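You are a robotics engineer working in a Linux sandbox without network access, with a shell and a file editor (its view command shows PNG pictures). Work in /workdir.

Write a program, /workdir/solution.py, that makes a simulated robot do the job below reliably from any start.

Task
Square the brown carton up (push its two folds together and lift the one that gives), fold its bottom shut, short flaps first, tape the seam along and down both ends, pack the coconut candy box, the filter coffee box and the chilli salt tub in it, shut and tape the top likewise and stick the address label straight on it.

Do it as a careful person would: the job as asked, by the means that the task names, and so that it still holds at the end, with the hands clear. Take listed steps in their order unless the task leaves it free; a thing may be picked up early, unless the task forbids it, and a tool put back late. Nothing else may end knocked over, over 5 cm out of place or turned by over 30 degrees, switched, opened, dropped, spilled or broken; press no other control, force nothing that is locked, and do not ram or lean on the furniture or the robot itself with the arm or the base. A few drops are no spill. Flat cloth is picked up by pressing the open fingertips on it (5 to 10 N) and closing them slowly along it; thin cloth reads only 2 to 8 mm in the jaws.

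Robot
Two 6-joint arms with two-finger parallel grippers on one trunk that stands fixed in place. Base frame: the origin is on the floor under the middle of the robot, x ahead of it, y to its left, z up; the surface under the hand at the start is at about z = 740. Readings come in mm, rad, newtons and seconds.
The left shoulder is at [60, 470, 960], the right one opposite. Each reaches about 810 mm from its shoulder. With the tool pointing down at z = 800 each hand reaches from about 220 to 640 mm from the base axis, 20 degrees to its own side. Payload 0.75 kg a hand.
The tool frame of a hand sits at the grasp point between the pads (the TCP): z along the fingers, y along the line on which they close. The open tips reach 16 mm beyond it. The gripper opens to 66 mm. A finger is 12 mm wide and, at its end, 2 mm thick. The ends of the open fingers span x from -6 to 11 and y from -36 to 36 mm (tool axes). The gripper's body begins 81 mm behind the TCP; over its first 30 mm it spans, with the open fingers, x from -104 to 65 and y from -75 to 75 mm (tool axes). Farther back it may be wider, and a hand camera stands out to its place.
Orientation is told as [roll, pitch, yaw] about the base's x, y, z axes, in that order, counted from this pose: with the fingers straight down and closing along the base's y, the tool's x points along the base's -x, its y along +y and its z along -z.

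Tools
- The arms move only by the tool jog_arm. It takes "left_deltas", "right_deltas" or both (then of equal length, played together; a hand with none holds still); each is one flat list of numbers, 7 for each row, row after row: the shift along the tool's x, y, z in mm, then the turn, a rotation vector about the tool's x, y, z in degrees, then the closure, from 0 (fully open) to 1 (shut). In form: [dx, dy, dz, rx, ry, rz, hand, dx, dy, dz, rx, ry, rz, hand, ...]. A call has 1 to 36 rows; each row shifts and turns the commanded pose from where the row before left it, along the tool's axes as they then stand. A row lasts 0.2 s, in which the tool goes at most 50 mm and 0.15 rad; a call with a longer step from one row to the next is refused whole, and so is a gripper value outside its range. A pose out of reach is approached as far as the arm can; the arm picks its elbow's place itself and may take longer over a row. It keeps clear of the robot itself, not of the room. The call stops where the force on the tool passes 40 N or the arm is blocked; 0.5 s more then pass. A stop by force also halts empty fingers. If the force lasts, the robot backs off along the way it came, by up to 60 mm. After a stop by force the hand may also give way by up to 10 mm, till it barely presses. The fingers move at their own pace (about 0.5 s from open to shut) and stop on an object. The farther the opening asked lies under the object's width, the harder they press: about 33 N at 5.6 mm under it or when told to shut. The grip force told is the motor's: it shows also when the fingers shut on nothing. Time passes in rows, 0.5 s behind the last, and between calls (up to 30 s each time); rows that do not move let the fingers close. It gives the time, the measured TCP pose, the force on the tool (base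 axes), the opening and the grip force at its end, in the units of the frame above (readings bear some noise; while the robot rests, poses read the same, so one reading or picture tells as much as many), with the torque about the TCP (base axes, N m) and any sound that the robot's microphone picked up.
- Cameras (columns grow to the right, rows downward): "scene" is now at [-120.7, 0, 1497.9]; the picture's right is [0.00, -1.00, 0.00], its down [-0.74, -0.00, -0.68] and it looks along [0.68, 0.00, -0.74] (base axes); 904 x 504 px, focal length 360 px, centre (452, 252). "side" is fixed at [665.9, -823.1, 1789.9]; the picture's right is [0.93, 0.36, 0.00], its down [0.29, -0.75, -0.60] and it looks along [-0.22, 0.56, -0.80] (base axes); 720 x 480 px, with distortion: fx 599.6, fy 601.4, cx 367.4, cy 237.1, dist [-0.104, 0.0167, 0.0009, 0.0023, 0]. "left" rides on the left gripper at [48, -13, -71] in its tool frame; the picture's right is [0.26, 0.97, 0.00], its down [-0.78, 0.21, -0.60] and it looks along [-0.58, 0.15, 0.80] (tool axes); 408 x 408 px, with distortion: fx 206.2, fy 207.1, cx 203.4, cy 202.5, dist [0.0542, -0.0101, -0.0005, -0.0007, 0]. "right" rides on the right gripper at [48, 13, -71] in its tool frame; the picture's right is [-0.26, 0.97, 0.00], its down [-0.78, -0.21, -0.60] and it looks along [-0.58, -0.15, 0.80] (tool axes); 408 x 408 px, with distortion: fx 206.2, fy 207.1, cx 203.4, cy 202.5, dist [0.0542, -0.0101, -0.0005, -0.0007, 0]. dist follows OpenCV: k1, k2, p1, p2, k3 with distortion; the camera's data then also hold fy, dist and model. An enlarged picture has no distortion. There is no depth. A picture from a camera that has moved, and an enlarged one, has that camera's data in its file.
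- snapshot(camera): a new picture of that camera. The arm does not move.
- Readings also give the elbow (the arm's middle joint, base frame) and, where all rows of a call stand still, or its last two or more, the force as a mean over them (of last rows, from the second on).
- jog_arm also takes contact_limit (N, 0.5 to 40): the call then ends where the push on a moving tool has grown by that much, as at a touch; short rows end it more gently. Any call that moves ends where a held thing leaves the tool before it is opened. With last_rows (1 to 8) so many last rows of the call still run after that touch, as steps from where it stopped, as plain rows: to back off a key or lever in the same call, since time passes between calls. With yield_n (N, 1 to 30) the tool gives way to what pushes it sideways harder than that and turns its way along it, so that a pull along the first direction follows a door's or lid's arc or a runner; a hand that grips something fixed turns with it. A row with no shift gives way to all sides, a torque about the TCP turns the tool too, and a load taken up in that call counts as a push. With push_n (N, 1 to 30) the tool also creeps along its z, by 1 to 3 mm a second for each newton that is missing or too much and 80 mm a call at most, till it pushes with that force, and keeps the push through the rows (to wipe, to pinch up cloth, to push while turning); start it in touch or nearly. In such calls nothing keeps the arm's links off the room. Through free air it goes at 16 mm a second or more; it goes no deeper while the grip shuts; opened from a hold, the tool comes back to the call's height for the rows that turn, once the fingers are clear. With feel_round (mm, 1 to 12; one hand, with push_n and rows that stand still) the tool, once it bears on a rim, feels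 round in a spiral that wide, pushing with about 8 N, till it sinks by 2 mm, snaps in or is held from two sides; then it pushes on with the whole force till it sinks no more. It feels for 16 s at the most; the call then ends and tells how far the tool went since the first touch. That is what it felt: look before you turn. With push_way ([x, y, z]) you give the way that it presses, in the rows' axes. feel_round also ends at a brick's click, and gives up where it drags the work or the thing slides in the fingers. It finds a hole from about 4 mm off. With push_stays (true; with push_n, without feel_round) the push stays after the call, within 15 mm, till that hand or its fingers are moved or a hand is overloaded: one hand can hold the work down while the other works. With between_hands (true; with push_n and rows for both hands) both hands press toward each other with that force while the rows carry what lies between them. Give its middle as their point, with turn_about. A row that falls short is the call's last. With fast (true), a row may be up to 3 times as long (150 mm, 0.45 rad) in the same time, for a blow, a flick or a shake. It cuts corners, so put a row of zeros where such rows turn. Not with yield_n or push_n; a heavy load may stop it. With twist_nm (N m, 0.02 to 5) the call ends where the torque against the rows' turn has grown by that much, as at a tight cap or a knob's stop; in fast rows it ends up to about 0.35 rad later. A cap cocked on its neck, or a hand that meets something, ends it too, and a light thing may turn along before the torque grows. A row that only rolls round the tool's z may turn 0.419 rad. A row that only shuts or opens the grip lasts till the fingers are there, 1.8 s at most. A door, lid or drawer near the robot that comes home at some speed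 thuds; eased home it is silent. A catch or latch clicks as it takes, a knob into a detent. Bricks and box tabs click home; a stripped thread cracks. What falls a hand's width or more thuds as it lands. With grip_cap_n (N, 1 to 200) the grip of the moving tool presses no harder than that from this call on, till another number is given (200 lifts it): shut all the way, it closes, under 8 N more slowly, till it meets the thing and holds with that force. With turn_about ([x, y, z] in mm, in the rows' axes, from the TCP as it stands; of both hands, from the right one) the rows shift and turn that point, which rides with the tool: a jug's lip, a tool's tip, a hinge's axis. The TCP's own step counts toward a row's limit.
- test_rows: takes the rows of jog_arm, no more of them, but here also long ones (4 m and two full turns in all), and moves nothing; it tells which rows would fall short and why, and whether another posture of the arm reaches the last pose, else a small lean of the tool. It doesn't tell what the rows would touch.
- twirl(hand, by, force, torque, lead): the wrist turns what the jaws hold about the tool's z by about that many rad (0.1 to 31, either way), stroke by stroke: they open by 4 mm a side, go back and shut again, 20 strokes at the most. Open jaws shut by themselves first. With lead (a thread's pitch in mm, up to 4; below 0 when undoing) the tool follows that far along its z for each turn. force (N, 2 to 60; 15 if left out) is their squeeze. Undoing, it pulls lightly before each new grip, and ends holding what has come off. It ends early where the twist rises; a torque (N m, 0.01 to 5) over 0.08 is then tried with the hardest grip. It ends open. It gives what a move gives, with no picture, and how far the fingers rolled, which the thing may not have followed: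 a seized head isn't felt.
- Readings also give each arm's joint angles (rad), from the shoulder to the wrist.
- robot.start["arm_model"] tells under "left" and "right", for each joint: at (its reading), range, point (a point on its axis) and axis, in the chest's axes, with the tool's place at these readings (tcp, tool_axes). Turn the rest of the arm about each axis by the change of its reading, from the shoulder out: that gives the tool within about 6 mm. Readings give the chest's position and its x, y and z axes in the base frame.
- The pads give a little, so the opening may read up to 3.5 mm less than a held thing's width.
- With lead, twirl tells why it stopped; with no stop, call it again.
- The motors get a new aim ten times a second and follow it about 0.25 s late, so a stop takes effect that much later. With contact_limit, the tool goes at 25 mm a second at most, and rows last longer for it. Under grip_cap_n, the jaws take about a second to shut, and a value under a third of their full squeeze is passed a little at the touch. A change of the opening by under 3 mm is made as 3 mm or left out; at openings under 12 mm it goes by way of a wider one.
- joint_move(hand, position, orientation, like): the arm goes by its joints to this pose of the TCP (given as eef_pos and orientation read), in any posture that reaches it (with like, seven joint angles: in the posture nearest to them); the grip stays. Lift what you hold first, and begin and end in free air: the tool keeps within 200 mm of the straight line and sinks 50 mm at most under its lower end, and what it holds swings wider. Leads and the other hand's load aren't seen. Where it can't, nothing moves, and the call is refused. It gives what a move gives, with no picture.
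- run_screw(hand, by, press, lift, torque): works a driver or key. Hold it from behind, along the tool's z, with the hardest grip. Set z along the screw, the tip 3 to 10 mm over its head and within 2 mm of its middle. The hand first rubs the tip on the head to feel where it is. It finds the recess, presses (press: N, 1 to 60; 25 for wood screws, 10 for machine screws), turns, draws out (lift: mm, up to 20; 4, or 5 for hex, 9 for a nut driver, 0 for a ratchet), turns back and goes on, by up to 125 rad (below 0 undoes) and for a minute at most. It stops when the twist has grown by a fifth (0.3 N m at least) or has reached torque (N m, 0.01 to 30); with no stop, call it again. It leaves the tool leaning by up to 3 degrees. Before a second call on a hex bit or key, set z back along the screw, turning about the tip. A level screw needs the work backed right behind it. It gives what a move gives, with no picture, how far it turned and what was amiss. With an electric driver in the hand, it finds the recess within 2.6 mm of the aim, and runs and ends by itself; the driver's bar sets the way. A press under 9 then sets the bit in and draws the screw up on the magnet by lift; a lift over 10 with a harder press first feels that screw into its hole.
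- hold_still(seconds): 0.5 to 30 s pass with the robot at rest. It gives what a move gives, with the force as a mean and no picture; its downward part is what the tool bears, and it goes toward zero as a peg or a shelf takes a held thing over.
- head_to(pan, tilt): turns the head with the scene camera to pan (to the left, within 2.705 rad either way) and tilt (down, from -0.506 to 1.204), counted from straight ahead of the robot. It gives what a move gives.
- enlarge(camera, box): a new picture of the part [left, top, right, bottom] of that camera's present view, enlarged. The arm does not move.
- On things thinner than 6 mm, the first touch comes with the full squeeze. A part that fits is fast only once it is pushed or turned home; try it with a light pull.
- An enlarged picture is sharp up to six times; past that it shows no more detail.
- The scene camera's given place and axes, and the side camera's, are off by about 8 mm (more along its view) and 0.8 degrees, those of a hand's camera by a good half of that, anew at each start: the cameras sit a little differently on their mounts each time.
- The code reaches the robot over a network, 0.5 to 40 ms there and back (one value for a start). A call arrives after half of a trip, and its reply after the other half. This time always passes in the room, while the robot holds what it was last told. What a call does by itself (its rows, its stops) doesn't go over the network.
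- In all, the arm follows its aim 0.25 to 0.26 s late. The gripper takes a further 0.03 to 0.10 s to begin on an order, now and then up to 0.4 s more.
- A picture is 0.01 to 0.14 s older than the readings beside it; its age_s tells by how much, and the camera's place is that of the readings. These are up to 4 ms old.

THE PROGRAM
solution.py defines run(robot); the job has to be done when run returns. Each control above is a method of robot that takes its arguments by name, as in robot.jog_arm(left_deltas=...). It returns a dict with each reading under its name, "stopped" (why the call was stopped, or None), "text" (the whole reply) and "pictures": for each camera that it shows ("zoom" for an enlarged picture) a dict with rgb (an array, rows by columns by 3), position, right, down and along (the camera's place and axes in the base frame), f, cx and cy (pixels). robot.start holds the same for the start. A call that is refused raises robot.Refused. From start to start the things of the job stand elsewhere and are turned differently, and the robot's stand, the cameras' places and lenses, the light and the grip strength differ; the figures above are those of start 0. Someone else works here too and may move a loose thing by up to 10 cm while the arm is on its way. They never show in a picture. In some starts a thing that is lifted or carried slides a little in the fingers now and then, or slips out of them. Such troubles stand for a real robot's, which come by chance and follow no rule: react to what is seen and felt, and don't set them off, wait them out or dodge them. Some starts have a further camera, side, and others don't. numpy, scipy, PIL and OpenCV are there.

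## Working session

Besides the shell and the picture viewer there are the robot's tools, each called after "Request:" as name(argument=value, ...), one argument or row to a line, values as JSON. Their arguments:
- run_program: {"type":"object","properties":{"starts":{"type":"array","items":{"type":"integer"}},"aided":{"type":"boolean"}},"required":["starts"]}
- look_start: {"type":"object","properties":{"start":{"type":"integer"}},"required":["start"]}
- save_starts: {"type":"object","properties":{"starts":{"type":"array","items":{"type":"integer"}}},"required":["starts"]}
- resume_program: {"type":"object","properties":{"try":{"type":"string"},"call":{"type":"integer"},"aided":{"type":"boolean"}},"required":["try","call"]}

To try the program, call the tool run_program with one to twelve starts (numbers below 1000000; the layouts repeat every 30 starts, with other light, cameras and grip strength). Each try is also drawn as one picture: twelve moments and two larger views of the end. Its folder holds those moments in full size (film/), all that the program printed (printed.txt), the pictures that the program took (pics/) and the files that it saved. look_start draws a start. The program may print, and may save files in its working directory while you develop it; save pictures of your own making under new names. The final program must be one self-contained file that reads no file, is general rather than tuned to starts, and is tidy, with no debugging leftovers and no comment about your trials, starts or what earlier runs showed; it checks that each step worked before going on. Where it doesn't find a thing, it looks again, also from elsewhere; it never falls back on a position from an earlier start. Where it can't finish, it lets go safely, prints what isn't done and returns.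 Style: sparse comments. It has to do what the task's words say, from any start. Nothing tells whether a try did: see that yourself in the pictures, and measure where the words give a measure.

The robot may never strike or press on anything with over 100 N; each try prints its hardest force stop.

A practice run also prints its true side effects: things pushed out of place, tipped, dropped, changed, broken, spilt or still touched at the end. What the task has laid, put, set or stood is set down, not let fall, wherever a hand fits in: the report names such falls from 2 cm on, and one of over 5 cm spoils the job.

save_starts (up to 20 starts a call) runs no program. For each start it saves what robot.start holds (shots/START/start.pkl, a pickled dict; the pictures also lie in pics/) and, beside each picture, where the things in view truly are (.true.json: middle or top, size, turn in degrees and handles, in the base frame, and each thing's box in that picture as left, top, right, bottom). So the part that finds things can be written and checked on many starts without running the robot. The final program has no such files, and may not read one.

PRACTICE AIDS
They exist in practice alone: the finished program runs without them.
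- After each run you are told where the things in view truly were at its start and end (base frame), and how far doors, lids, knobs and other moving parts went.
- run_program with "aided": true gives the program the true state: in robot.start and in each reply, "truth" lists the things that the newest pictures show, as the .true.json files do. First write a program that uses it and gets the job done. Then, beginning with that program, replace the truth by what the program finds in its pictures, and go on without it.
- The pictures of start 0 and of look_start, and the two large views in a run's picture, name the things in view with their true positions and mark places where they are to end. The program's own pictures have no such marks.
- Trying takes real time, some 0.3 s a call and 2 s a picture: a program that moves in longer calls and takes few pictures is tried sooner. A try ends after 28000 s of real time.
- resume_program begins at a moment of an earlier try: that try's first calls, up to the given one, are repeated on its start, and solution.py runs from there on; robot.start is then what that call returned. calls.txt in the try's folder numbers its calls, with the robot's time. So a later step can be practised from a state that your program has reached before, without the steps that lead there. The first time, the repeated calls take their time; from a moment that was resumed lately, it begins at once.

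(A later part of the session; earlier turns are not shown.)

```bash
cd /workdir; cat src/c_vision.py src/d_start.py
```

```text
# ---------------------------------------------------------------- shapes

TABLE = 740
HALF_LENGTH, HALF_WIDTH, BOARD, FLAP = 110, 80, 3, 80
LONG_HINGE, SHORT_HINGE = 51, 47
STRAIGHT, SHUT = (0, 0, 0, 0), (90, 90, 90, 90)

GUN_HEIGHT = 769
GRIP, ROLLER = vec(-85, -17, 0), vec(140, -50, 0)
GUN_HANDLE = cuboid((-153, -23), (-28, -6), (-16, 16))
GUN_ROLL = cylinder(35, 9, 54, (-24, 24))
GUN_DISC = cylinder(35, 9, 35, (-24, 24))
GUN_ROLLER = cylinder(140, -50, 12.5, (-26, 26))

LABEL_HEIGHT = 815
LABEL = cuboid((-57, 57), (-38, 38), (0,))

Good = namedtuple('Good', 'name colour length width height axis')
CANDY = Good('coconut candy box', 'green', 110, 50, 34, None)
COFFEE = Good('filter coffee box', 'red', 90, 52, 40, None)
TUB = Good('chilli salt tub', 'orange', 54, 54, 46, 'z')
GOODS = CANDY, TUB, COFFEE


class Pose(namedtuple('Pose', 'P R')):
    def at(self, x, y, z):
        return self.P + self.R @ vec(x, y, z)

    def place(self, points):
        return self.P + points @ self.R.T

    @property
    def yaw(self):
        return heading(self.R[:, 1]) - 90


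def on_its_side(good):
    return good._replace(width=good.height, height=good.width, axis=good.axis and 'y')


def good_shape(good):
    x, y, z = (vec(-.5, .5) * size for size in good[2:5])
    if good.axis == 'z':
        return cylinder(0, 0, x[1], z)
    return cylinder(0, 0, x[1], y) @ Rx(90) if good.axis else cuboid(x, y, z)


def carton_shape(corner, upper, lower):
    """The panels of the carton: y along its length, z along the tube; flaps in the order far, left, near, right."""
    across = vec(sin(corner), -cos(corner), 0) * HALF_WIDTH
    corners = [across - Y * HALF_LENGTH, across + Y * HALF_LENGTH, Y * HALF_LENGTH - across, -Y * HALF_LENGTH - across]
    panels = []
    for i, hinge in enumerate((LONG_HINGE, SHORT_HINGE) * 2):
        a, b = corners[i], corners[(i + 1) % 4]
        along = unit(b - a)
        out = vec(along[1], -along[0], 0)
        edge = np.array([a - along * 2, b + along * 2])
        panels.append(np.vstack([edge + Z * z + out * t for z in (hinge, -hinge) for t in (0, BOARD)]))
        edge = np.array([a + along * 2, b - along * 2])
        for up, fold in ((Z, upper[i]), (-Z, lower[i])):
            way, face = up * cos(fold) - out * sin(fold), out * cos(fold) + up * sin(fold)
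            panels.append(np.vstack([edge + up * hinge + way * r + face * t for r in (0, FLAP) for t in (0, BOARD)]))
    return np.array(panels)


def lying_shape(x, y, yaw, corner, tilt=0):
    """The carton on its side, by the middle of the wall that it lies on; tilt lifts it about its left fold."""
    R = Rz(yaw) @ Rx(-tilt)
    fold = vec(x, y, TABLE + BOARD) + Rz(yaw) @ Y * HALF_LENGTH
    centre = fold + R @ vec(0, -HALF_LENGTH - HALF_WIDTH * cos(corner), HALF_WIDTH * sin(corner))
    return Pose(centre, R @ Ry(-90)).place(carton_shape(corner, STRAIGHT, STRAIGHT))


def finger_shape(side, gap, length=1., margin=0.):
    tip = cuboid((-margin, 6 + margin), (-margin, 1 + margin), (16 + margin,))
    root = cuboid((-9 - margin, 14 + margin), (-margin, 9.5 + margin), (-8,))
    return (np.vstack([tip, tip + (root - tip) * length]) + Y * gap / 2) * vec(1, side, 1)


# ---------------------------------------------------------------- vision

class Sight:
    """A picture with its camera; colours are judged against the blue of the table."""

    def __init__(self, picture, error, table_colour=None):
        self.rgb, self.picture = picture['rgb'], picture
        self.focal, self.centre = picture['f'], vec(picture['cx'], picture['cy'])
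        self.table_colour, self.classes = table_colour, None
        self.correct(error)

    def correct(self, error):
        axes = np.array([self.picture[k] for k in ('right', 'down', 'along')], float)
        self.origin, self.axes = vec(*self.picture['position']) + error[:3] @ axes, rot(error[3:]) @ axes

    def project(self, P):
        d = (P - self.origin) @ self.axes.T
        return self.centre + self.focal * d[..., :2] / d[..., 2:]

    def scale(self, P):
        return self.focal / ((P - self.origin) @ self.axes[2])

    def ground(self, u, z):
        ray = np.concatenate([(u - self.centre) / self.focal, np.ones_like(u[..., :1])], -1) @ self.axes
        return self.origin + ray * (z - self.origin[2]) / ray[..., 2:]

    def colour(self, *names):
        if self.classes is None:
            logs = np.log(cv2.GaussianBlur(self.rgb.astype(np.float32), (0, 0), .8) + 4)
            if self.table_colour is None:
                bluish = logs[..., 2] - logs[..., 0] > .2
                self.table_colour = np.median(logs[bluish], 0) if bluish.any() else np.log(vec(94, 117, 140))
            r, light, b = np.moveaxis(logs - self.table_colour, -1, 0)
            r, b = r - light, b - light
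            dull = (r > .08) & (r < .55) & (b > -.62) & (b < -.08)
            self.classes = {
                'table': (b - r > -.28) & (b > -.25) & (r > -.2),
                'green': (r < .02) & (b < -.42),
                'red': (r > 1) & (b > -.85),
                'orange': (r > .74) & (b < -.95),
                'amber': (r > .5) & (r < .76) & (b < -1),
                'card': (r > .38) & (r < .74) & (b > -1) & (b < np.where(light > -.5, -.48, -.64)),
                'floor': (r > .68) & (r < 1) & (b > -.68),
                'warm': r > .42,
                'white': dull & (r < .38) & (b > -.48) & (light > .25),
                'black': dull & (light < -.42)}
        return np.any([self.classes[name] for name in names], 0)

    def tint(self, points):
        """The median hue about these points, whatever the light's strength."""
        u = self.project(points).astype(np.float32)[None]
        logs = np.log(cv2.remap(self.rgb, u[..., 0], u[..., 1], cv2.INTER_LINEAR)[0] + 4.)
        return np.median(logs[:, ::2] - logs[:, 1:2], 0)

    def blobs(self, mask, z, least):
        """Patches of at least that many mm2 at height z, largest first: (area, points on that plane)."""
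        mask = cv2.morphologyEx(mask.astype(np.uint8), cv2.MORPH_OPEN, np.ones((3, 3)))
        found = []
        for contour in cv2.findContours(mask, cv2.RETR_EXTERNAL, cv2.CHAIN_APPROX_NONE)[0]:
            points = self.ground(contour[:, 0].astype(float), z)
            area = cv2.contourArea(points[:, :2].astype(np.float32))
            if area > least:
                found.append((area, points))
        return sorted(found, key=lambda blob: -blob[0])

    def draw(self, parts, size=None, corner=0, zoom=1):
        """The silhouette of convex parts, in the picture or in a window of it."""
        mask = np.zeros(size or self.rgb.shape[:2], np.uint8)
        for part in parts:
            u = (self.project(part) - corner) * zoom
            cv2.fillConvexPoly(mask, cv2.convexHull((u * 16).astype(np.int32)), 1, cv2.LINE_8, 4)
        return mask.astype(np.float32)

    def share(self, parts, *names):
        """Which part of the silhouette has one of these colours."""
        mask = self.draw(parts)
        return float((mask * self.colour(*names)).sum() / max(mask.sum(), 1))

    def fit(self, layers, starts, steps, rounds=5, doubt=None):
        """Find the parameters for which the silhouettes cover most of their own colours and least of others.

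        layers: (parameters -> convex parts, own colours, other colours). doubt: how far the parameters may
        lie from the start. Gives the parameters and how well they fit, 1 at best.
        """
        u = self.project(np.vstack([part for shape, _, _ in layers for s in starts for part in shape(*s)]))
        margin = 20 + .15 * np.ptp(u, axis=0).max()
        corner, extent = u.min(0) - margin, np.ptp(u, axis=0) + 2 * margin
        zoom = 360 / math.sqrt(extent.prod())
        size = tuple(int(n) for n in extent * zoom)
        weights = [cv2.warpAffine(self.colour(*own).astype(np.float32) - self.colour(*other),
                                  np.c_[np.eye(2), -corner] * zoom, size).ravel() for _, own, other in layers]

        def masks(x):
            return [self.draw(shape(*x), size[::-1], corner, zoom).ravel() for shape, _, _ in layers]

        def gain(x, start):
            total = sum(m @ w for m, w in zip(masks(x), weights))
            return total if doubt is None else total - 20 * (((x - start) / doubt) ** 2).sum()

        def climb(x, start, steps, rounds):
            best, moves = gain(x, start), list(np.diag(steps))
            for _ in range(rounds):
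                for _ in range(12):
                    origin = x
                    for move in moves + [None]:
                        move = x - origin if move is None else move
                        for sign in (1, -1):
                            while move.any() and (value := gain(x + sign * move, start)) > best:
                                x, best = x + sign * move, value
                    if x is origin:
                        break
                moves = [move / 2 for move in moves]
            return best, x, start

        steps = vec(*steps)
        _, x, start = max((climb(vec(*s), vec(*s), steps, 1) for s in starts), key=lambda o: o[0])
        x = climb(x, start, steps / 2, rounds - 1)[1]
        right, known, area = np.sum([(m @ w, m @ np.abs(w), m.sum()) for m, w in zip(masks(x), weights)], 0)
        return x, float(right / max(known, .3 * area, 1))

    def fingertips(self, way, reach):
        """Where the two fingertips of a hand at about `way` show: (side, pixel) for those seen clearly."""
        hand = Pose(way.P - way.R @ TIP, way.R)
        bright = cv2.GaussianBlur(self.rgb, (0, 0), 1).max(2).astype(np.float32)
        dark = 1 / (1 + np.exp((bright - .62 * min(np.percentile(bright, 70), 170)) / 6))
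        scale = self.scale(way.P)
        n, span = int(36 * scale), int(reach * scale)
        scores, expected = [], []
        for side in (1, -1):
            u = self.project(hand.at(TIP[0], side * way.gap / 2, TIP[2]))
            finger, halo, longer = (self.draw([hand.place(finger_shape(side, way.gap, *size))], (2 * n + 1,) * 2, u - n)
                                    for size in ((1, 0), (.9, 3.5), (1.8, 0)))
            halo *= 1 - longer
            patch = cv2.getRectSubPix(dark, (2 * (n + span) + 1,) * 2, tuple(u))
            scores.append(cv2.matchTemplate(patch, finger / finger.sum() - halo / halo.sum(), cv2.TM_CCORR))
            expected.append(u)
        slack = np.ones((int(8 * scale) | 1,) * 2, np.uint8)
        near = np.zeros_like(scores[0])
        near[cv2.minMaxLoc(sum(cv2.dilate(s, slack) for s in scores))[3][::-1]] = 1
        peaks = [cv2.minMaxLoc(s * cv2.dilate(near, slack)) for s in scores]
        return [(side, u + peak[3] - span) for side, u, peak in zip((1, -1), expected, peaks) if peak[1] > .78]


BEHIND_CARD = 'table', 'white', 'floor', 'green', 'red', 'orange'


def middle(points):
    return vec(*cv2.minAreaRect(points[:, :2].astype(np.float32))[0])


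def find_lying(sight, guess, free):
    """The carton on its side: x, y, yaw, corner angle, tilt; `free` says which of them are sought."""
    def shape(*x):
        full = vec(*guess[0])
        full[free] = x
        return lying_shape(*full)

    x, quality = sight.fit([(shape, ['card'], BEHIND_CARD)], [vec(*g)[free] for g in guess], vec(8, 8, 4, 6, 3)[free])
    if quality < .9:
        raise Failed('the carton is not seen lying on the table')
    found = vec(*guess[0])
    found[free] = x
    return found


def find_flat(sight):
    for _, points in sight.blobs(sight.colour('card'), TABLE + 9, 40000):
        x, y = middle(points)
        guess = [(*(vec(x, y, 0) + Rz(yaw) @ Y * HALF_WIDTH)[:2], yaw, 2, 0) for yaw in (-50, -25, 0, 25, 50)]
        return find_lying(sight, guess, [0, 1, 2])[:3]
    raise Failed('the flat carton is not seen')


def fit_good(sight, good, starts, floor, others):
    def pose(x, y, yaw):
        return Pose(vec(x, y, floor + good.height / 2), Rz(yaw))

    layer = lambda *x: [pose(*x).place(good_shape(good))], [good.colour], others
    x, quality = sight.fit([layer], starts, (4, 4, 8 * (good.axis != 'z')))
    return pose(*x), quality


def find_good(sight, good, wanted):
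    """The good as it stands or lies, and its pose. wanted: tells whether a place (x, y) can be the good's."""
    mask = cv2.morphologyEx(sight.colour(good.colour).astype(np.uint8), cv2.MORPH_CLOSE, np.ones((5, 5)))
    for _, outline in sight.blobs(mask, TABLE + good.height / 2, .3 * good.length * good.width):
        if not wanted(middle(outline)):
            continue
        patch, options = sight.draw([outline]), []
        for form, bonus in ((good, .01), (on_its_side(good), 0)):
            starts = [(*middle(outline), yaw) for yaw in range(0, 180, 180 if form.axis == 'z' else 30)]
            pose, quality = fit_good(sight, form, starts, TABLE, ['table'])
            drawn = sight.draw([pose.place(good_shape(form))])
            options.append((quality * (patch * drawn).sum() / patch.sum() + bonus, form, pose))
        quality, form, pose = max(options, key=lambda o: o[0])
        print('good', good.colour, [round(o[0], 3) for o in options], end=' ')  # DEV
        if quality > .8:
            return form, pose
    raise Failed(f'the {good.name} is not seen')


def find_gun(sight):
    def pose(x, y, yaw):
        return Pose(vec(x, y, GUN_HEIGHT) - Rz(yaw) @ vec(35, 9, 0), Rz(yaw))

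    layers = [(lambda *x: [pose(*x).place(GUN_HANDLE)], ['red'], ['table', 'floor']),
              (lambda *x: [pose(*x).place(GUN_ROLL)], ['amber', 'red'], ['table'])]
    for _, outline in sight.blobs(sight.colour('amber', 'red'), GUN_HEIGHT + 24, 7000):
        if sight.share([outline], 'amber') < .1:
            continue
        seen = sight.blobs(sight.colour('amber') & (sight.draw([outline]) > 0), GUN_HEIGHT, 500)
        starts = [(*middle(points), yaw) for _, points in seen[:1] for yaw in range(-60, 91, 15)]
        if starts:
            x, quality = sight.fit(layers, starts, (6, 6, 4))
            if quality > .85:
                return pose(*x)
    raise Failed('the tape gun is not seen')


def find_label(sight, z, wanted):
    mask = cv2.morphologyEx(sight.colour('white').astype(np.uint8), cv2.MORPH_CLOSE, np.ones((7, 7)))
    for area, outline in sight.blobs(mask, z, 5000):
        centre, size, angle = cv2.minAreaRect(outline[:, :2].astype(np.float32))
        if abs(max(size) - 114) < 14 and abs(min(size) - 76) < 10 and wanted(vec(*centre)):
            return Pose(vec(*centre, z), Rz(wrap(angle + 90 * (size[1] > size[0]), 180)))
    raise Failed('the label is not seen')


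def find_table_edge(sight):
    """The x of the table's near edge in front of the robot."""
    xs, ys = np.mgrid[150:500:2., -380:0:10.]
    u = sight.project(np.dstack([xs, ys, np.full_like(xs, TABLE)])).astype(np.float32)
    blue = cv2.remap(sight.colour('table').astype(np.uint8), u[..., 0], u[..., 1], cv2.INTER_NEAREST)
    solid = cv2.erode(blue, np.ones((3, 1), np.uint8))
    edges = xs[solid.argmax(0), 0][solid.any(0)]
    if not len(edges):
        raise Failed('the table is not seen')
    return float(np.percentile(edges, 15))


# ---------------------------------------------------------------- finding the bearings

HEAD = -.06, .87
SHOWING = [(0, .4, 2.8, -.8, -1.5, -.8), (.1, -.2, 2.4, -1.7, -1.3, -.1), (-.1, .5, 1.9, -1.9, -1.5, -.2),
           (.7, .8, 1.3, -1.9, -1.2, .2), (1, .9, 1.1, -1.3, -1, -.1), (1, .7, 1.6, -.7, -.8, .2),
           (1, .9, .8, 1.2, 1, -1.8), (.4, .1, 1.8, .6, 1.6, -1.8)]
EXPECTED_ERROR = np.r_[6, 6, 9, .01, .01, .01, np.tile(np.r_[vec(1.4, .6, .6, 3.5, .9, 3.5) * DEG, 3, 3, 3], 2)]
RESTING = vec(0, 1.2, 0)


def assume(rig, x):
    rig.camera_error, rig.left.zero, rig.left.mount, rig.right.zero, rig.right.mount = np.split(
        x * EXPECTED_ERROR, (6, 12, 15, 21))


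def adjust(job):
    """Solve for the camera's mounting and the arms' errors, from the fingertips seen and the table touched."""
    rig = job.rig

    def misses(x):
        assume(rig, x)
        out = []
        for side, motors, gap, picture, finger, pixel in job.sightings:
            arm, sight = getattr(rig, side), Sight(picture, rig.camera_error)
            way = arm.way_at(motors + arm.zero)
            out += list((sight.project(way.P + way.R[:, 1] * finger * gap / 2) - pixel) / sight.scale(way.P))
        for side, motors in job.touches:
            arm = getattr(rig, side)
            way = arm.way_at(motors + arm.zero)
            out += [way.P[2] - 3 * abs(way.R[2, 0]) - TABLE] * 3
        return np.r_[out, x * .7]

    plans = [arm.plan - arm.zero for arm in rig.arms]
    for loss in ('soft_l1', 'cauchy'):
        job.errors = least_squares(misses, job.errors, loss=loss, f_scale=3, max_nfev=12).x
    spread = np.median(np.abs(misses(job.errors)[:-len(job.errors)]))
    for arm, plan in zip(rig.arms, plans):
        arm.plan = plan + arm.zero
        arm.goal = arm.way_at(arm.plan)
    rig.wide.correct(rig.camera_error)
    print('cal', len(job.sightings), spread.round(2), rig.camera_error[:3].round(1), *[f'{(a.zero / DEG).round(1)} {a.mount.round(1)}' for a in rig.arms]) if job.touches else 0  # DEV
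    return spread


def calibrate(job):
    """Show the fingertips to the scene camera in several postures."""
    rig = job.rig
    rig.park()
    rig.face(*HEAD)
    rig.wide.colour('table')
    rig.table_colour = rig.wide.table_colour
    shots = []
    for arm in rig.arms:
        poses = np.array(SHOWING) * JOINT_SIGN[arm.side]
        arm.jump(np.r_[PARKED, poses[0, 3:]])
        for q in poses:
            arm.jump(q)
            shots.append((arm, arm.motors, arm.gap, rig.look(arm.now.P, 230)))
        arm.park()
        arm.jump(np.r_[PARKED, RESTING])
    for reach in (45, 15, 6):
        job.sightings = []
        for arm, motors, gap, sight in shots:
            sight.correct(rig.camera_error)
            job.sightings += [(arm.side, motors, gap, dict(sight.picture, rgb=None), *tip)
                              for tip in sight.fingertips(arm.way_at(motors + arm.zero).opened(gap), reach)]
        if min(sum(s[0] == arm.side for s in job.sightings) for arm in rig.arms) < 7:
            raise Failed('the fingertips are not seen')
        spread = adjust(job)
    if spread > 2:
        raise Failed('the pictures of the fingertips do not agree')


def touch_table(job):
    """Lower both hands until they rest on the table, and correct the arms' heights by that."""
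    rig = job.rig
    feeling = {arm: arm.now.P[2] - arm.goal.P[2] for arm in rig.arms}
    for _ in range(14):
        rig.play({arm: [arm.goal.moved(-Z * 2.5)] for arm in feeling})
        for arm, free in list(feeling.items()):
            if arm.now.P[2] - arm.goal.P[2] > free + 2.5:
                job.touches.append((arm.side, arm.motors))
                print('touch', arm.side, (arm.now.P[2] - 3 * abs(arm.now.R[2, 0])).round(1), end='; ')  # DEV
                del feeling[arm]
        if not feeling:
            return adjust(job)
    raise Failed('the table is not felt')


def search(rig, find, near=None, height=260):
    """Look for a thing about the place where it should be, then everywhere, then with the arms and the head moved."""
    if near is not None:
        try:
            return find(rig.look(near, height))
        except Failed:
            pass
    try:
        return find(rig.look(vec(430, -80, TABLE), 760))
    except Failed:
        pass
    for pan in (.3, -.4):
        rig.face(pan, HEAD[1])
        try:
            return find(rig.look(vec(430, 700 * pan, TABLE), 760))
        except Failed as failure:
            reason = failure
        finally:
            rig.face(*HEAD)
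    raise reason


class Job:
    """What is known of the things, and how often the present step has been tried."""

    def __init__(self, rig):
        self.rig, self.left, self.right = rig, rig.left, rig.right
        self.edge = self.work = self.lying = self.box = self.label = None
        self.gun = self.gun_home = self.gun_left = None
        self.goods, self.packed, self.sightings, self.touches = {}, {}, [], []
        self.errors = np.zeros(len(EXPECTED_ERROR))
        self.folded, self.tries = False, 0


def see_label(job):
    near = job.label and job.label.P
    job.label = search(job.rig, lambda sight: find_label(sight, LABEL_HEIGHT, lambda p: p[1] > -50), near)
    return job.label


def see_goods(job):
    """Look for the goods that are not packed yet."""
    def wanted(p):
        return norm(p - job.gun_home.at(*GRIP)[:2]) > 70 and norm(p - job.gun_home.at(35, 9, 0)[:2]) > 70

    known = {good.name: pose.P for good, pose in job.goods.items()}
    job.goods = dict(search(job.rig, lambda sight: find_good(sight, good, wanted), known.get(good.name))
                     for good in GOODS if good.name not in job.packed)


def survey(job):
    rig = job.rig
    calibrate(job)
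    job.edge = search(rig, find_table_edge)
    job.work = vec(max(365, job.edge + 102), -235, TABLE)
    job.gun_home = job.gun_left = search(rig, find_gun)
    see_label(job)
    see_goods(job)
    compare(job)  # DEV
```

```bash
cd /workdir; cat src/e_erect.py src/z_run.py dev/tail.py
```

```text
# ---------------------------------------------------------------- squaring the carton up

def free_strip(job):
    """Between which y the table is free where the carton is worked on."""
    goods = [pose.place(good_shape(good)) for good, pose in job.goods.items()]
    left = np.vstack(goods + [job.label.place(cuboid((-35, 86), (-60, 60), (0,)))])
    right = job.gun_home.place(np.vstack([GUN_HANDLE, GUN_ROLL, GUN_ROLLER]))
    return (max(right[right[:, 0] < job.work[0] + 160, 1], default=-600),
            min(left[left[:, 0] < job.work[0] + 160, 1], default=300))


def see_flat(job):
    x, y, yaw = search(job.rig, find_flat)
    job.lying = vec(x, y, yaw, 2, 0)
    return Pose(vec(x, y, TABLE), Rz(yaw))


def see_lying(job, corners, free=(0, 1, 2, 3)):
    guess = [np.r_[job.lying[:3], corner, 0] for corner in corners]
    job.lying = find_lying(job.rig.look(vec(job.lying[0], job.lying[1] - 40, TABLE + 60), 420), guess, list(free))
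    print('lying', job.lying.round(1), truth_lying(job))  # DEV
    return Pose(vec(*job.lying[:2], TABLE), Rz(job.lying[2])), job.lying[3]


def make_room(job):
    """Slide the flat carton, under two fingertips, to where both folds can be got at."""
    rig = job.rig
    low, high = free_strip(job)
    low, high = low + 274 + 75, high - 113 - 60
    goal = vec(job.work[0] + 10, np.clip(-100, low, high) if low < high else (low + high) / 2, TABLE)
    print('strip', low, high, goal)  # DEV

    def presses(pose, z, force=ZERO):
        return (Way(pose.at(0, 80, z), pose.R @ aimed(-60, 55), 0, force),
                Way(pose.at(0, -225, z), pose.R @ aimed(45, 70), 0, force))

    for attempt in range(4):
        flat = see_flat(job)
        print('flat', job.lying.round(1), truth_lying(job))  # DEV
        if norm(flat.P - goal) < 12 + 6 * attempt and abs(flat.yaw) < 4 + 2 * attempt:
            return
        stations = [Pose(flat.P + (goal - flat.P) * u, Rz(flat.yaw * (1 - u))) for u in np.linspace(0, 1, 5)]
        drag = unit(goal - flat.P) * 2.5
        ways = [presses(flat, 130), presses(flat, 45)]
        rig.enter(ways + [presses(s, 8) for s in stations])
        rig.both(ways[1])
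        if norm(see_flat(job).P - flat.P) < 15:
            rig.both(presses(flat, 8), presses(flat, 8, -Z * 8), step=12)
            rig.both(*[presses(s, 8, drag - Z * 8) for s in stations], step=12, turn=.05, hold=1)
            rig.both(presses(stations[-1], 25), step=15)
        rig.both([Way(arm.goal.P + Z * 110) for arm in rig.arms])
        rig.park()
    raise Failed('the flat carton did not slide')


def crack(job):
    """Push the two folds together and lift the right one until the walls have parted."""
    rig = job.rig
    flat = see_flat(job)
    along = flat.R @ Y

    def pair(force, angle, lean, radius=164):
        anchor, P = flat.at(0, 113, 0), flat.at(0, -110 - radius * cos(angle), 1 + radius * sin(angle))
        return (Way(anchor, flat.R @ frame(vec(0, -sin(24), -cos(24)), -X), 0, -along * force - Z * 5),
                Way(P, flat.R @ aimed(90, 90 - lean), 0, unit(anchor - P) * force - Z * 3 * (angle == 0)))

    def outside(by, z):
        return [Way(w.P + along * by * s + Z * z, w.R, 0) for w, s in zip(pair(0, 0, 28), (1, -1))]

    rig.enter([outside(16, 130), outside(16, 0), pair(0, 12, 4), pair(0, 66, 15)])
    rig.both(outside(16, 45))
    if norm(see_flat(job).P - flat.P) > 8:
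        raise Failed('the carton has been moved')
    rig.both(outside(16, 12), step=15)
    if not job.touches:
        touch_table(job)
        rig.both([Way(arm.now.P + Z * 3) for arm in rig.arms])
        flat = see_flat(job)
    rig.both(outside(16, 2), step=10)
    rig.both([w.pushing(-Z * 3) for w in outside(16, 0)], pair(5, 0, 28), pair(10, 0, 28), pair(10, 12, 28), step=10)
    for sweep in range(6):
        rig.both(*[pair(16 + 2 * sweep, 12, lean) for lean in np.linspace(30, 4, 16)[::1 - sweep % 2 * 2]], turn=.05)
        print('sweep', sweep, lags(job))  # DEV
        if see_lying(job, (2, 8, 15), range(5))[1] > 8:
            break
    else:
        rig.both(pair(5, 0, 28), outside(16, 10), step=10)
        raise Failed('the folds did not give')
    rig.both(pair(12, 25, 15), pair(8, 40, 15), pair(6, 55, 15), pair(5, 66, 15), step=15, hold=3)
    print('top', lags(job), truth_lying(job))  # DEV
    rig.both(pair(5, 55, 15), pair(4, 40, 15), pair(3, 28, 15), pair(0, 24, 15, 185), step=15)
    job.right.shift(Z * 30 - along * 20)
    if see_lying(job, (20, 35, 50))[1] < 18:
        raise Failed('the carton fell flat again')


def notch(wall, angle, dip, beyond=0, push=0, gap=40):
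    """The right hand with the raised fold between its fingertips; wall: the pose of the wall on the table."""
    R = wall.R @ frame(vec(0, cos(dip), -sin(dip)), -X)
    slope = max(angle, dip)
    out = wall.R @ vec(0, -cos(slope), sin(slope))
    fold = wall.at(0, -110 - (163 + beyond) * cos(angle), 10 + (163 + beyond) * sin(angle))
    P = fold + R[:, 1] * gap / 2 - out * gap * cos(dip) / sin(slope)
    return Way(P, R, gap, wall.R @ vec(0, sin(angle), cos(angle)) * push)


def square(job):
    """Raise the wall past upright, so that it springs back to square."""
    rig, left, right = job.rig, job.left, job.right
    start, corner = see_lying(job, (job.lying[3],))
    goal = vec(job.work[0] + 10, -170, TABLE)

    def wall(u):
        return Pose(start.P + (goal - start.P) * u, Rz(start.yaw * (1 - u)))

    def prop(pose, angle, lean, z):
        R = pose.R @ frame(vec(0, -sin(lean), -cos(lean)), -X)
        return Way(pose.at(0, 113 - max(z, 0) * cos(angle) / sin(angle), z), R, 0, pose.R @ Y * -4)

    rise = [(prop(wall(u), angle, lean, z), notch(wall(u), angle, 55, 2 if angle < 90 else -2, 3))
            for angle, u, lean, z in ((40, 0, 24, -2), (55, 0, 24, -1), (65, .1, 28, 6), (70, .5, 36, 10),
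                                      (75, 1, 42, 12), (87, 1, 46, 14), (98, 1, 50, 16)) if angle > corner]
    end = wall(1)
    over = [notch(end, angle, 58 + (angle - 104) / 2, -5).pushing(Y * 2) for angle in np.linspace(104, 138, 5)]
    back = [notch(end, angle, 58, beyond) for angle, beyond in ((122, 5), (110, 10), (95, 20), (85, 35), (75, 70))]
    first = notch(start, corner, 62)
    near = first.moved(start.R @ vec(0, -30, 15))
    if left.parked:
        left.enter([prop(start, 90, 24, -2).moved(vec(0, 30, z)).pushing(ZERO) for z in (130, 0)] + [pair[0] for pair in rise])
        left.go(prop(start, 90, 24, 10).moved(Y * 20).pushing(ZERO))
    else:
        right.shift(Z * 60)
    right.enter([near.moved(Z * 70), first] + [pair[1] for pair in rise] + over + back)
    rig.both((prop(start, 90, 24, -2).moved(Y * 5).pushing(ZERO), near))
    right.go(first, step=15)
    rig.both(*rise, step=15)
    print('risen', lags(job), truth_lying(job))  # DEV
    rig.both((prop(end, 90, 50, 25).moved(Y * 25).pushing(ZERO), over[0]), step=10)
    left.shift(vec(0, 105, 115))
    right.go(*over[1:], step=15)
    rig.wait(8)
    print('over', lags(job), truth_lying(job))  # DEV
    right.go(*back, step=15)
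    job.lying[:3] = *goal[:2], 0
    if abs(see_lying(job, (75, 90, 105))[1] - 90) > 12:
        raise Failed('the carton is not square')


def square_up(job):
    if job.lying is None or see_lying(job, (2, 20, 45, 70, 95))[1] < 18:
        make_room(job)
        crack(job)
    if abs(job.lying[3] - 90) > 8:
        square(job)


# ---------------------------------------------------------------- standing and turning the carton

INVERTED, UPRIGHT = TABLE + LONG_HINGE + FLAP, TABLE + LONG_HINGE + BOARD


def see_box(job, upper, corner=90):
    """Where the standing carton is; job.box holds the guess, `upper` the folds of its upper flaps."""
    z = job.box.P[2]
    lower = STRAIGHT if z == INVERTED else SHUT

    def shape(x, y, yaw, angle=corner):
        return Pose(vec(x, y, z), Rz(yaw)).place(carton_shape(angle, upper, lower))

    def find(sight):
        count = 3 if corner else 4
        starts = [(*job.box.P[:2] + d, job.box.yaw, 90)[:count] for d in ((0, 0), (40, 0), (-40, 0), (0, 40), (0, -40))]
        x, quality = sight.fit([(shape, ['card', 'amber'], BEHIND_CARD[:3])], starts, (8, 8, 4, 4)[:count])
        print('box', x.round(1), round(quality, 2), truth_box(job))  # DEV
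        if quality < .88:
            raise Failed('the standing carton is not seen')
        return x

    x = search(job.rig, find, job.box.P + Z * 20, 440)
    job.box = Pose(vec(*x[:2], z), Rz(x[2]))
    return job.box


def unmoved(job, upper):
    before = job.box
    box = see_box(job, upper)
    if norm(box.P - before.P) > 10 or abs(box.yaw - before.yaw) > 5:
        raise Failed('the carton has been moved')


def at_ends(pose, reach, dip, roll, gap=58):
    """Both hands before the end walls; roll turns them about the carton's length."""
    return tuple(Way(pose.at(0, s * reach, 0), pose.R @ Ry(roll) @ aimed(-90 * s, dip), gap) for s in (1, -1))


def squeezing(pair, force):
    towards = unit(pair[1].P - pair[0].P) * force
    return pair[0].pushing(towards), pair[1].pushing(-towards)


def stand(job):
    """Squeeze the end walls and roll the carton on to its top flaps."""
    rig = job.rig
    wall, corner = see_lying(job, (job.lying[3],))
    start = wall.at(0, -123 * cos(corner), 123)
    end = vec(job.work[0] + 40, job.work[1], INVERTED)

    def held(u, reach=112, up=0):
        return at_ends(Pose(start + (end - start) * u + Z * up, Rz(wall.yaw * (1 - u))), reach, 5, 90 * u - 90)

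    carry = [held(0, up=60)] + [held(u, up=90) for u in np.linspace(0, 1, 7)[1:]]
    rig.withdraw()
    rig.enter([held(0, 175, 120), held(0, 140)] + carry + [held(1, 170, 40)])
    if norm(see_lying(job, (corner,))[0].P - wall.P) > 10:
        raise Failed('the carton has been moved')
    rig.both(held(0, 145, 20), held(0, 130))
    rig.both(held(0), squeezing(held(0), 16), step=10, hold=1)
    print('squeeze', lags(job), truth_box(job))  # DEV
    rig.both(*[squeezing(pair, 16) for pair in carry], step=20, turn=.1)
    print('rolled', lags(job), truth_box(job))  # DEV
    rig.both(squeezing(held(1, up=-6), 16), step=10, hold=1)
    print('down', lags(job), truth_box(job))  # DEV
    rig.both(held(1, up=-6), held(1, 125, -6), step=8)
    rig.both(held(1, 190, 60))
    job.box = Pose(vec(*job.work[:2], INVERTED), np.eye(3))
    see_box(job, STRAIGHT, None)


# ---------------------------------------------------------------- the job

STEPS = [('finding the things', survey, 2), ('squaring the carton up', square_up, 5), ('standing it bottom up', stand, 3),
         ('folding the bottom shut', shut, 4), ('taping the bottom', tape, 6), ('turning the carton upright', turn_over, 3),
         ('packing the goods', pack, 8), ('folding the top shut', shut, 4), ('taping the top', tape, 6),
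         ('sticking the label on', stick_label, 2)]


def let_go(job):
    """Put the tape gun down if it is in the hand, and park both arms."""
    for _ in range(3):
        try:
            if job.gun and job.right.gap > 10:
                job.right.shift(vec(0, -60, 60))
                put_gun_back(job)
            job.gun = None
            return job.rig.withdraw()
        except Failed as failure:
            print('While letting go:', failure)


def attempt(job, name, step, tries):
    for job.tries in range(tries):
        try:
            step(job)
            return True
        except Failed as failure:
            print(f'Trouble {name}: {failure}.')
            trouble(job, failure)  # DEV
            let_go(job)
    return False


def run(robot):
    job = Job(Rig(robot))
    begin(job)  # DEV
    for done, step in enumerate(STEPS):
        if done < job.done: continue  # DEV
        if not attempt(job, *step):
            print('Not done:', ', '.join(name for name, _, _ in STEPS[done:]) + '.')
            return
        job.done = done + 1; mark(job, step[1].__name__)  # DEV
    print('The carton is packed, taped and labelled.')


# ================================================================ DEV
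import pickle, glob, time, traceback
from PIL import Image
np.set_printoptions(linewidth=200, formatter={'float': lambda v: f'{v:.4g}' if abs(v) > .005 else '0'})
TRUTH = {}
_call = Rig.call
def _counted(self, tool, **k):
    self.n = getattr(self, 'n', 0) + 1
    r = _call(self, tool, **k)
    self.t = r.get('time', getattr(self, 't', 0))
    for t in r.get('truth') or []: TRUTH[t['name'].replace('brown carton ', '')] = t
    if r.get('stopped'): print('STOP', self.n, r['stopped'][:130])
    if 'as far as the arm can' in r.get('text', ''): print('SHORT', self.n, r['text'].split('as far as the arm can')[1][:100])
    for l in r.get('text', '').split('\n'):
        if 'heard' in l.lower(): self.heard = getattr(self, 'heard', []) + [l[7:40]]
    for h in SHOULDER:
        if h + '_wrist_force' in r: getattr(self, h).F = vec(*r[h + '_wrist_force'])
    return r
Rig.call = _counted
def truth(job):
    if 'truth' in job.rig.robot.start: job.rig.call('snapshot', camera='scene')
    return TRUTH
def truth_lying(job):
    T = truth(job)
    if 'brown carton' not in T: return ''
    c = T['brown carton']; return f"| true {c['centre']} {c['yaw'] + 90} tilt {c['tilt']} wall {T['left wall']['now']}"
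def truth_box(job):
    T = truth(job)
    if not {'brown carton', 'left wall', 'right wall'} <= set(T): return ''
    c = T['brown carton']; P = (vec(*T['left wall']['centre']) + vec(*T['right wall']['centre'])) / 2
    f = lambda e: [round(T.get(f'{n} {e} flap', {'now': -99})['now']) for n in ('back', 'left', 'front', 'right')]
    return f"| true {P.round()} {wrap(c['yaw'] + 90, 180)} tilt {c['tilt']} wall {T['left wall']['now']} bot {f('bottom')} top {f('top')}"
def lags(job):
    h = getattr(job.rig, 'heard', []); job.rig.heard = []
    return ' '.join(f"{a.side[0]} {(a.now.P - a.goal.P).round()} F{a.F.round()} w{a.gap:.0f}" for a in job.rig.arms) + (f' {h}' if h else '')
def compare(job):
    T = truth(job); out = []
    for n, p in [(g.name, p) for g, p in job.goods.items()] + [('red tape gun', job.gun_home), ('address label', job.label)]:
        if n in T: out.append(f"{n.split()[1]} {(p.P - T[n]['centre'])[:2].round(1)} {wrap(heading(p.R[:, 0]) - T[n]['yaw'], 90):.1f}")
    print('errors', *out, 'work', job.work)
def shot(job, name, P=None, size=420, side=True):
    P = job.work + Z * 100 if P is None else P
    Image.fromarray(job.rig.look(P, size).rgb).save(name + 'c.png')
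    c = SIDE.get('c')
    if c and side:
        s = Sight(dict(c, rgb=None), np.zeros(6)); u = s.project(P); h = vec(1.5, 1) * size * s.scale(P) / 2
        box = np.r_[np.maximum(u - h, 0), np.minimum(u + h, (720, 480))]
        Image.fromarray(job.rig.call('enlarge', camera='side', box=[int(v) for v in box])['pictures']['zoom']['rgb']).save(name + 'i.png')
SIDE = {}
def plain(v):
    if isinstance(v, Pose): return ('@pose', v.P, v.R)
    if isinstance(v, Way): return ('@way', *v)
    if isinstance(v, Good): return ('@good', *v)
    if isinstance(v, Sight): return ('@sight', dict(v.picture, rgb=v.rgb[..., :0]))
    if isinstance(v, dict): return {plain(k): plain(x) for k, x in v.items()}
    return v
def unplain(v):
    if isinstance(v, tuple) and v and isinstance(v[0], str):
        if v[0] == '@pose': return Pose(*v[1:])
        if v[0] == '@way': return Way(*v[1:])
        if v[0] == '@good': return Good(*v[1:])
        if v[0] == '@sight': return Sight(v[1], np.zeros(6))
    if isinstance(v, dict): return {unplain(k): unplain(x) for k, x in v.items()}
    return v
def objs(job): return job, job.rig, job.left, job.right
def mark(job, name):
    job.rig.wait(.5)
    st = [plain({k: v for k, v in o.__dict__.items() if k not in ('rig', 'robot', 'left', 'right', 'arms')}) for o in objs(job)]
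    with open('state2.pkl', 'ab') as f: pickle.dump((job.rig.t, np.r_[job.left.motors, job.right.motors], st, TRUTH, SIDE), f)
    print('MARK', name, job.rig.n, 't', round(job.rig.t))
def restore(job):
    t = job.rig.robot.start['time']; key = np.r_[job.left.motors, job.right.motors]
    for fn in sorted(glob.glob('../*/state2.pkl'), reverse=True):
        with open(fn, 'rb') as f:
            while True:
                try: t1, k1, st, T, S = pickle.load(f)
                except EOFError: break
                if abs(t1 - t) < 3 + t * .02 and np.abs(k1 - key).max() < .012:
                    for o, d in zip(objs(job), st): o.__dict__.update(unplain(d))
                    TRUTH.update(T); SIDE.update(S); job.rig.wide.correct(job.rig.camera_error); return
    raise SystemExit('NOT RESTORED')
def begin(job):
    robot = job.rig.robot; job.done = 0
    if robot.start['time'] > 0: restore(job)
    elif 'side' in robot.start['pictures']: SIDE['c'] = dict(robot.start['pictures']['side'], rgb=None)
def trouble(job, e):
    print('  FAILED call', job.rig.n, 't', round(job.rig.t), lags(job), truth_box(job), [f'{l.name}:{l.lineno}' for l in traceback.extract_tb(e.__traceback__)[2:5]]); shot(job, f'fail{job.rig.n}')
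import builtins
def print(*a, **k):
    with open('log.txt', 'a') as f: builtins.print(*a, **k, file=f)
    if a and str(a[0]).startswith(('Trouble', 'Not done', 'The carton is', 'While')): builtins.print(*a, **k)
IN_LINE_ = frame(-X, Z)
def truth_gun(job):
    T = truth(job)
    if 'red tape gun' not in T: return None
    g = T['red tape gun']; C = vec(*g['centre']); H = vec(*g['handles'][0]); R1 = job.right.now.R @ IN_LINE_ if C[2] > 800 else Rz(g['yaw'])
    def res(w):
        R = rot(w) @ R1; hx = math.hypot(R[0, 0], R[1, 0])
        return np.r_[(R @ vec(-93.2, -17, 0) - (H - C)) / .5, (math.acos(np.clip(R[2, 2], -1, 1)) / DEG - g['tilt']) / .4, hx * wrap(heading(R[:, 0]) - g['yaw']) / .4, w / .3]
    return Pose(C, rot(least_squares(res, np.ones(3) * .01).x) @ R1)
def gun_rel(job):
    G = truth_gun(job)
    if G is None: return ''
    w = job.right.now; p = w.P - w.R @ job.right.point
    return f'| true roller in tool {(w.R.T @ (G.at(140, -50, 0) - p)).round(1)} turn {(rotvec(w.R.T @ G.R @ IN_LINE_.T) / DEG).round(1)}'
def roller(job):
    G = truth_gun(job); T = TRUTH
    if G is None: return lags(job)
    c = T['brown carton']; R = Rz(wrap(c['yaw'] + 90, 180)); P = (vec(*T['left wall']['centre']) + vec(*T['right wall']['centre'])) / 2
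    h = getattr(job.rig, 'heard', []); job.rig.heard = []; M = R.T @ G.R
    return f"{(R.T @ (G.at(140, -50, 0) - P)).round()} psi {math.atan2(M[1, 0], -M[2, 0]) / DEG:.0f} tilt {M[0, 0] / DEG:.0f} F{job.right.F.round()} box {(P - job.box.P).round()} {h or ''}"
def truth_good(job, good, pose):
    T = truth(job)
    if good.name not in T: return ''
    g = T[good.name]
    return f"| good {(pose.R.T @ (vec(*g['centre']) - pose.P)).round()} yaw {wrap(g['yaw'] - pose.yaw, 180):.0f} tilt {g.get('tilt')}"
def truth_label(job, pose):
    g = truth(job).get('address label')
    return g and f"| label {(pose.R.T @ (vec(*g['centre']) - pose.P)).round()} yaw {wrap(g['yaw'] + 90 - pose.yaw, 180):.0f} tilt {g.get('tilt')}"
```

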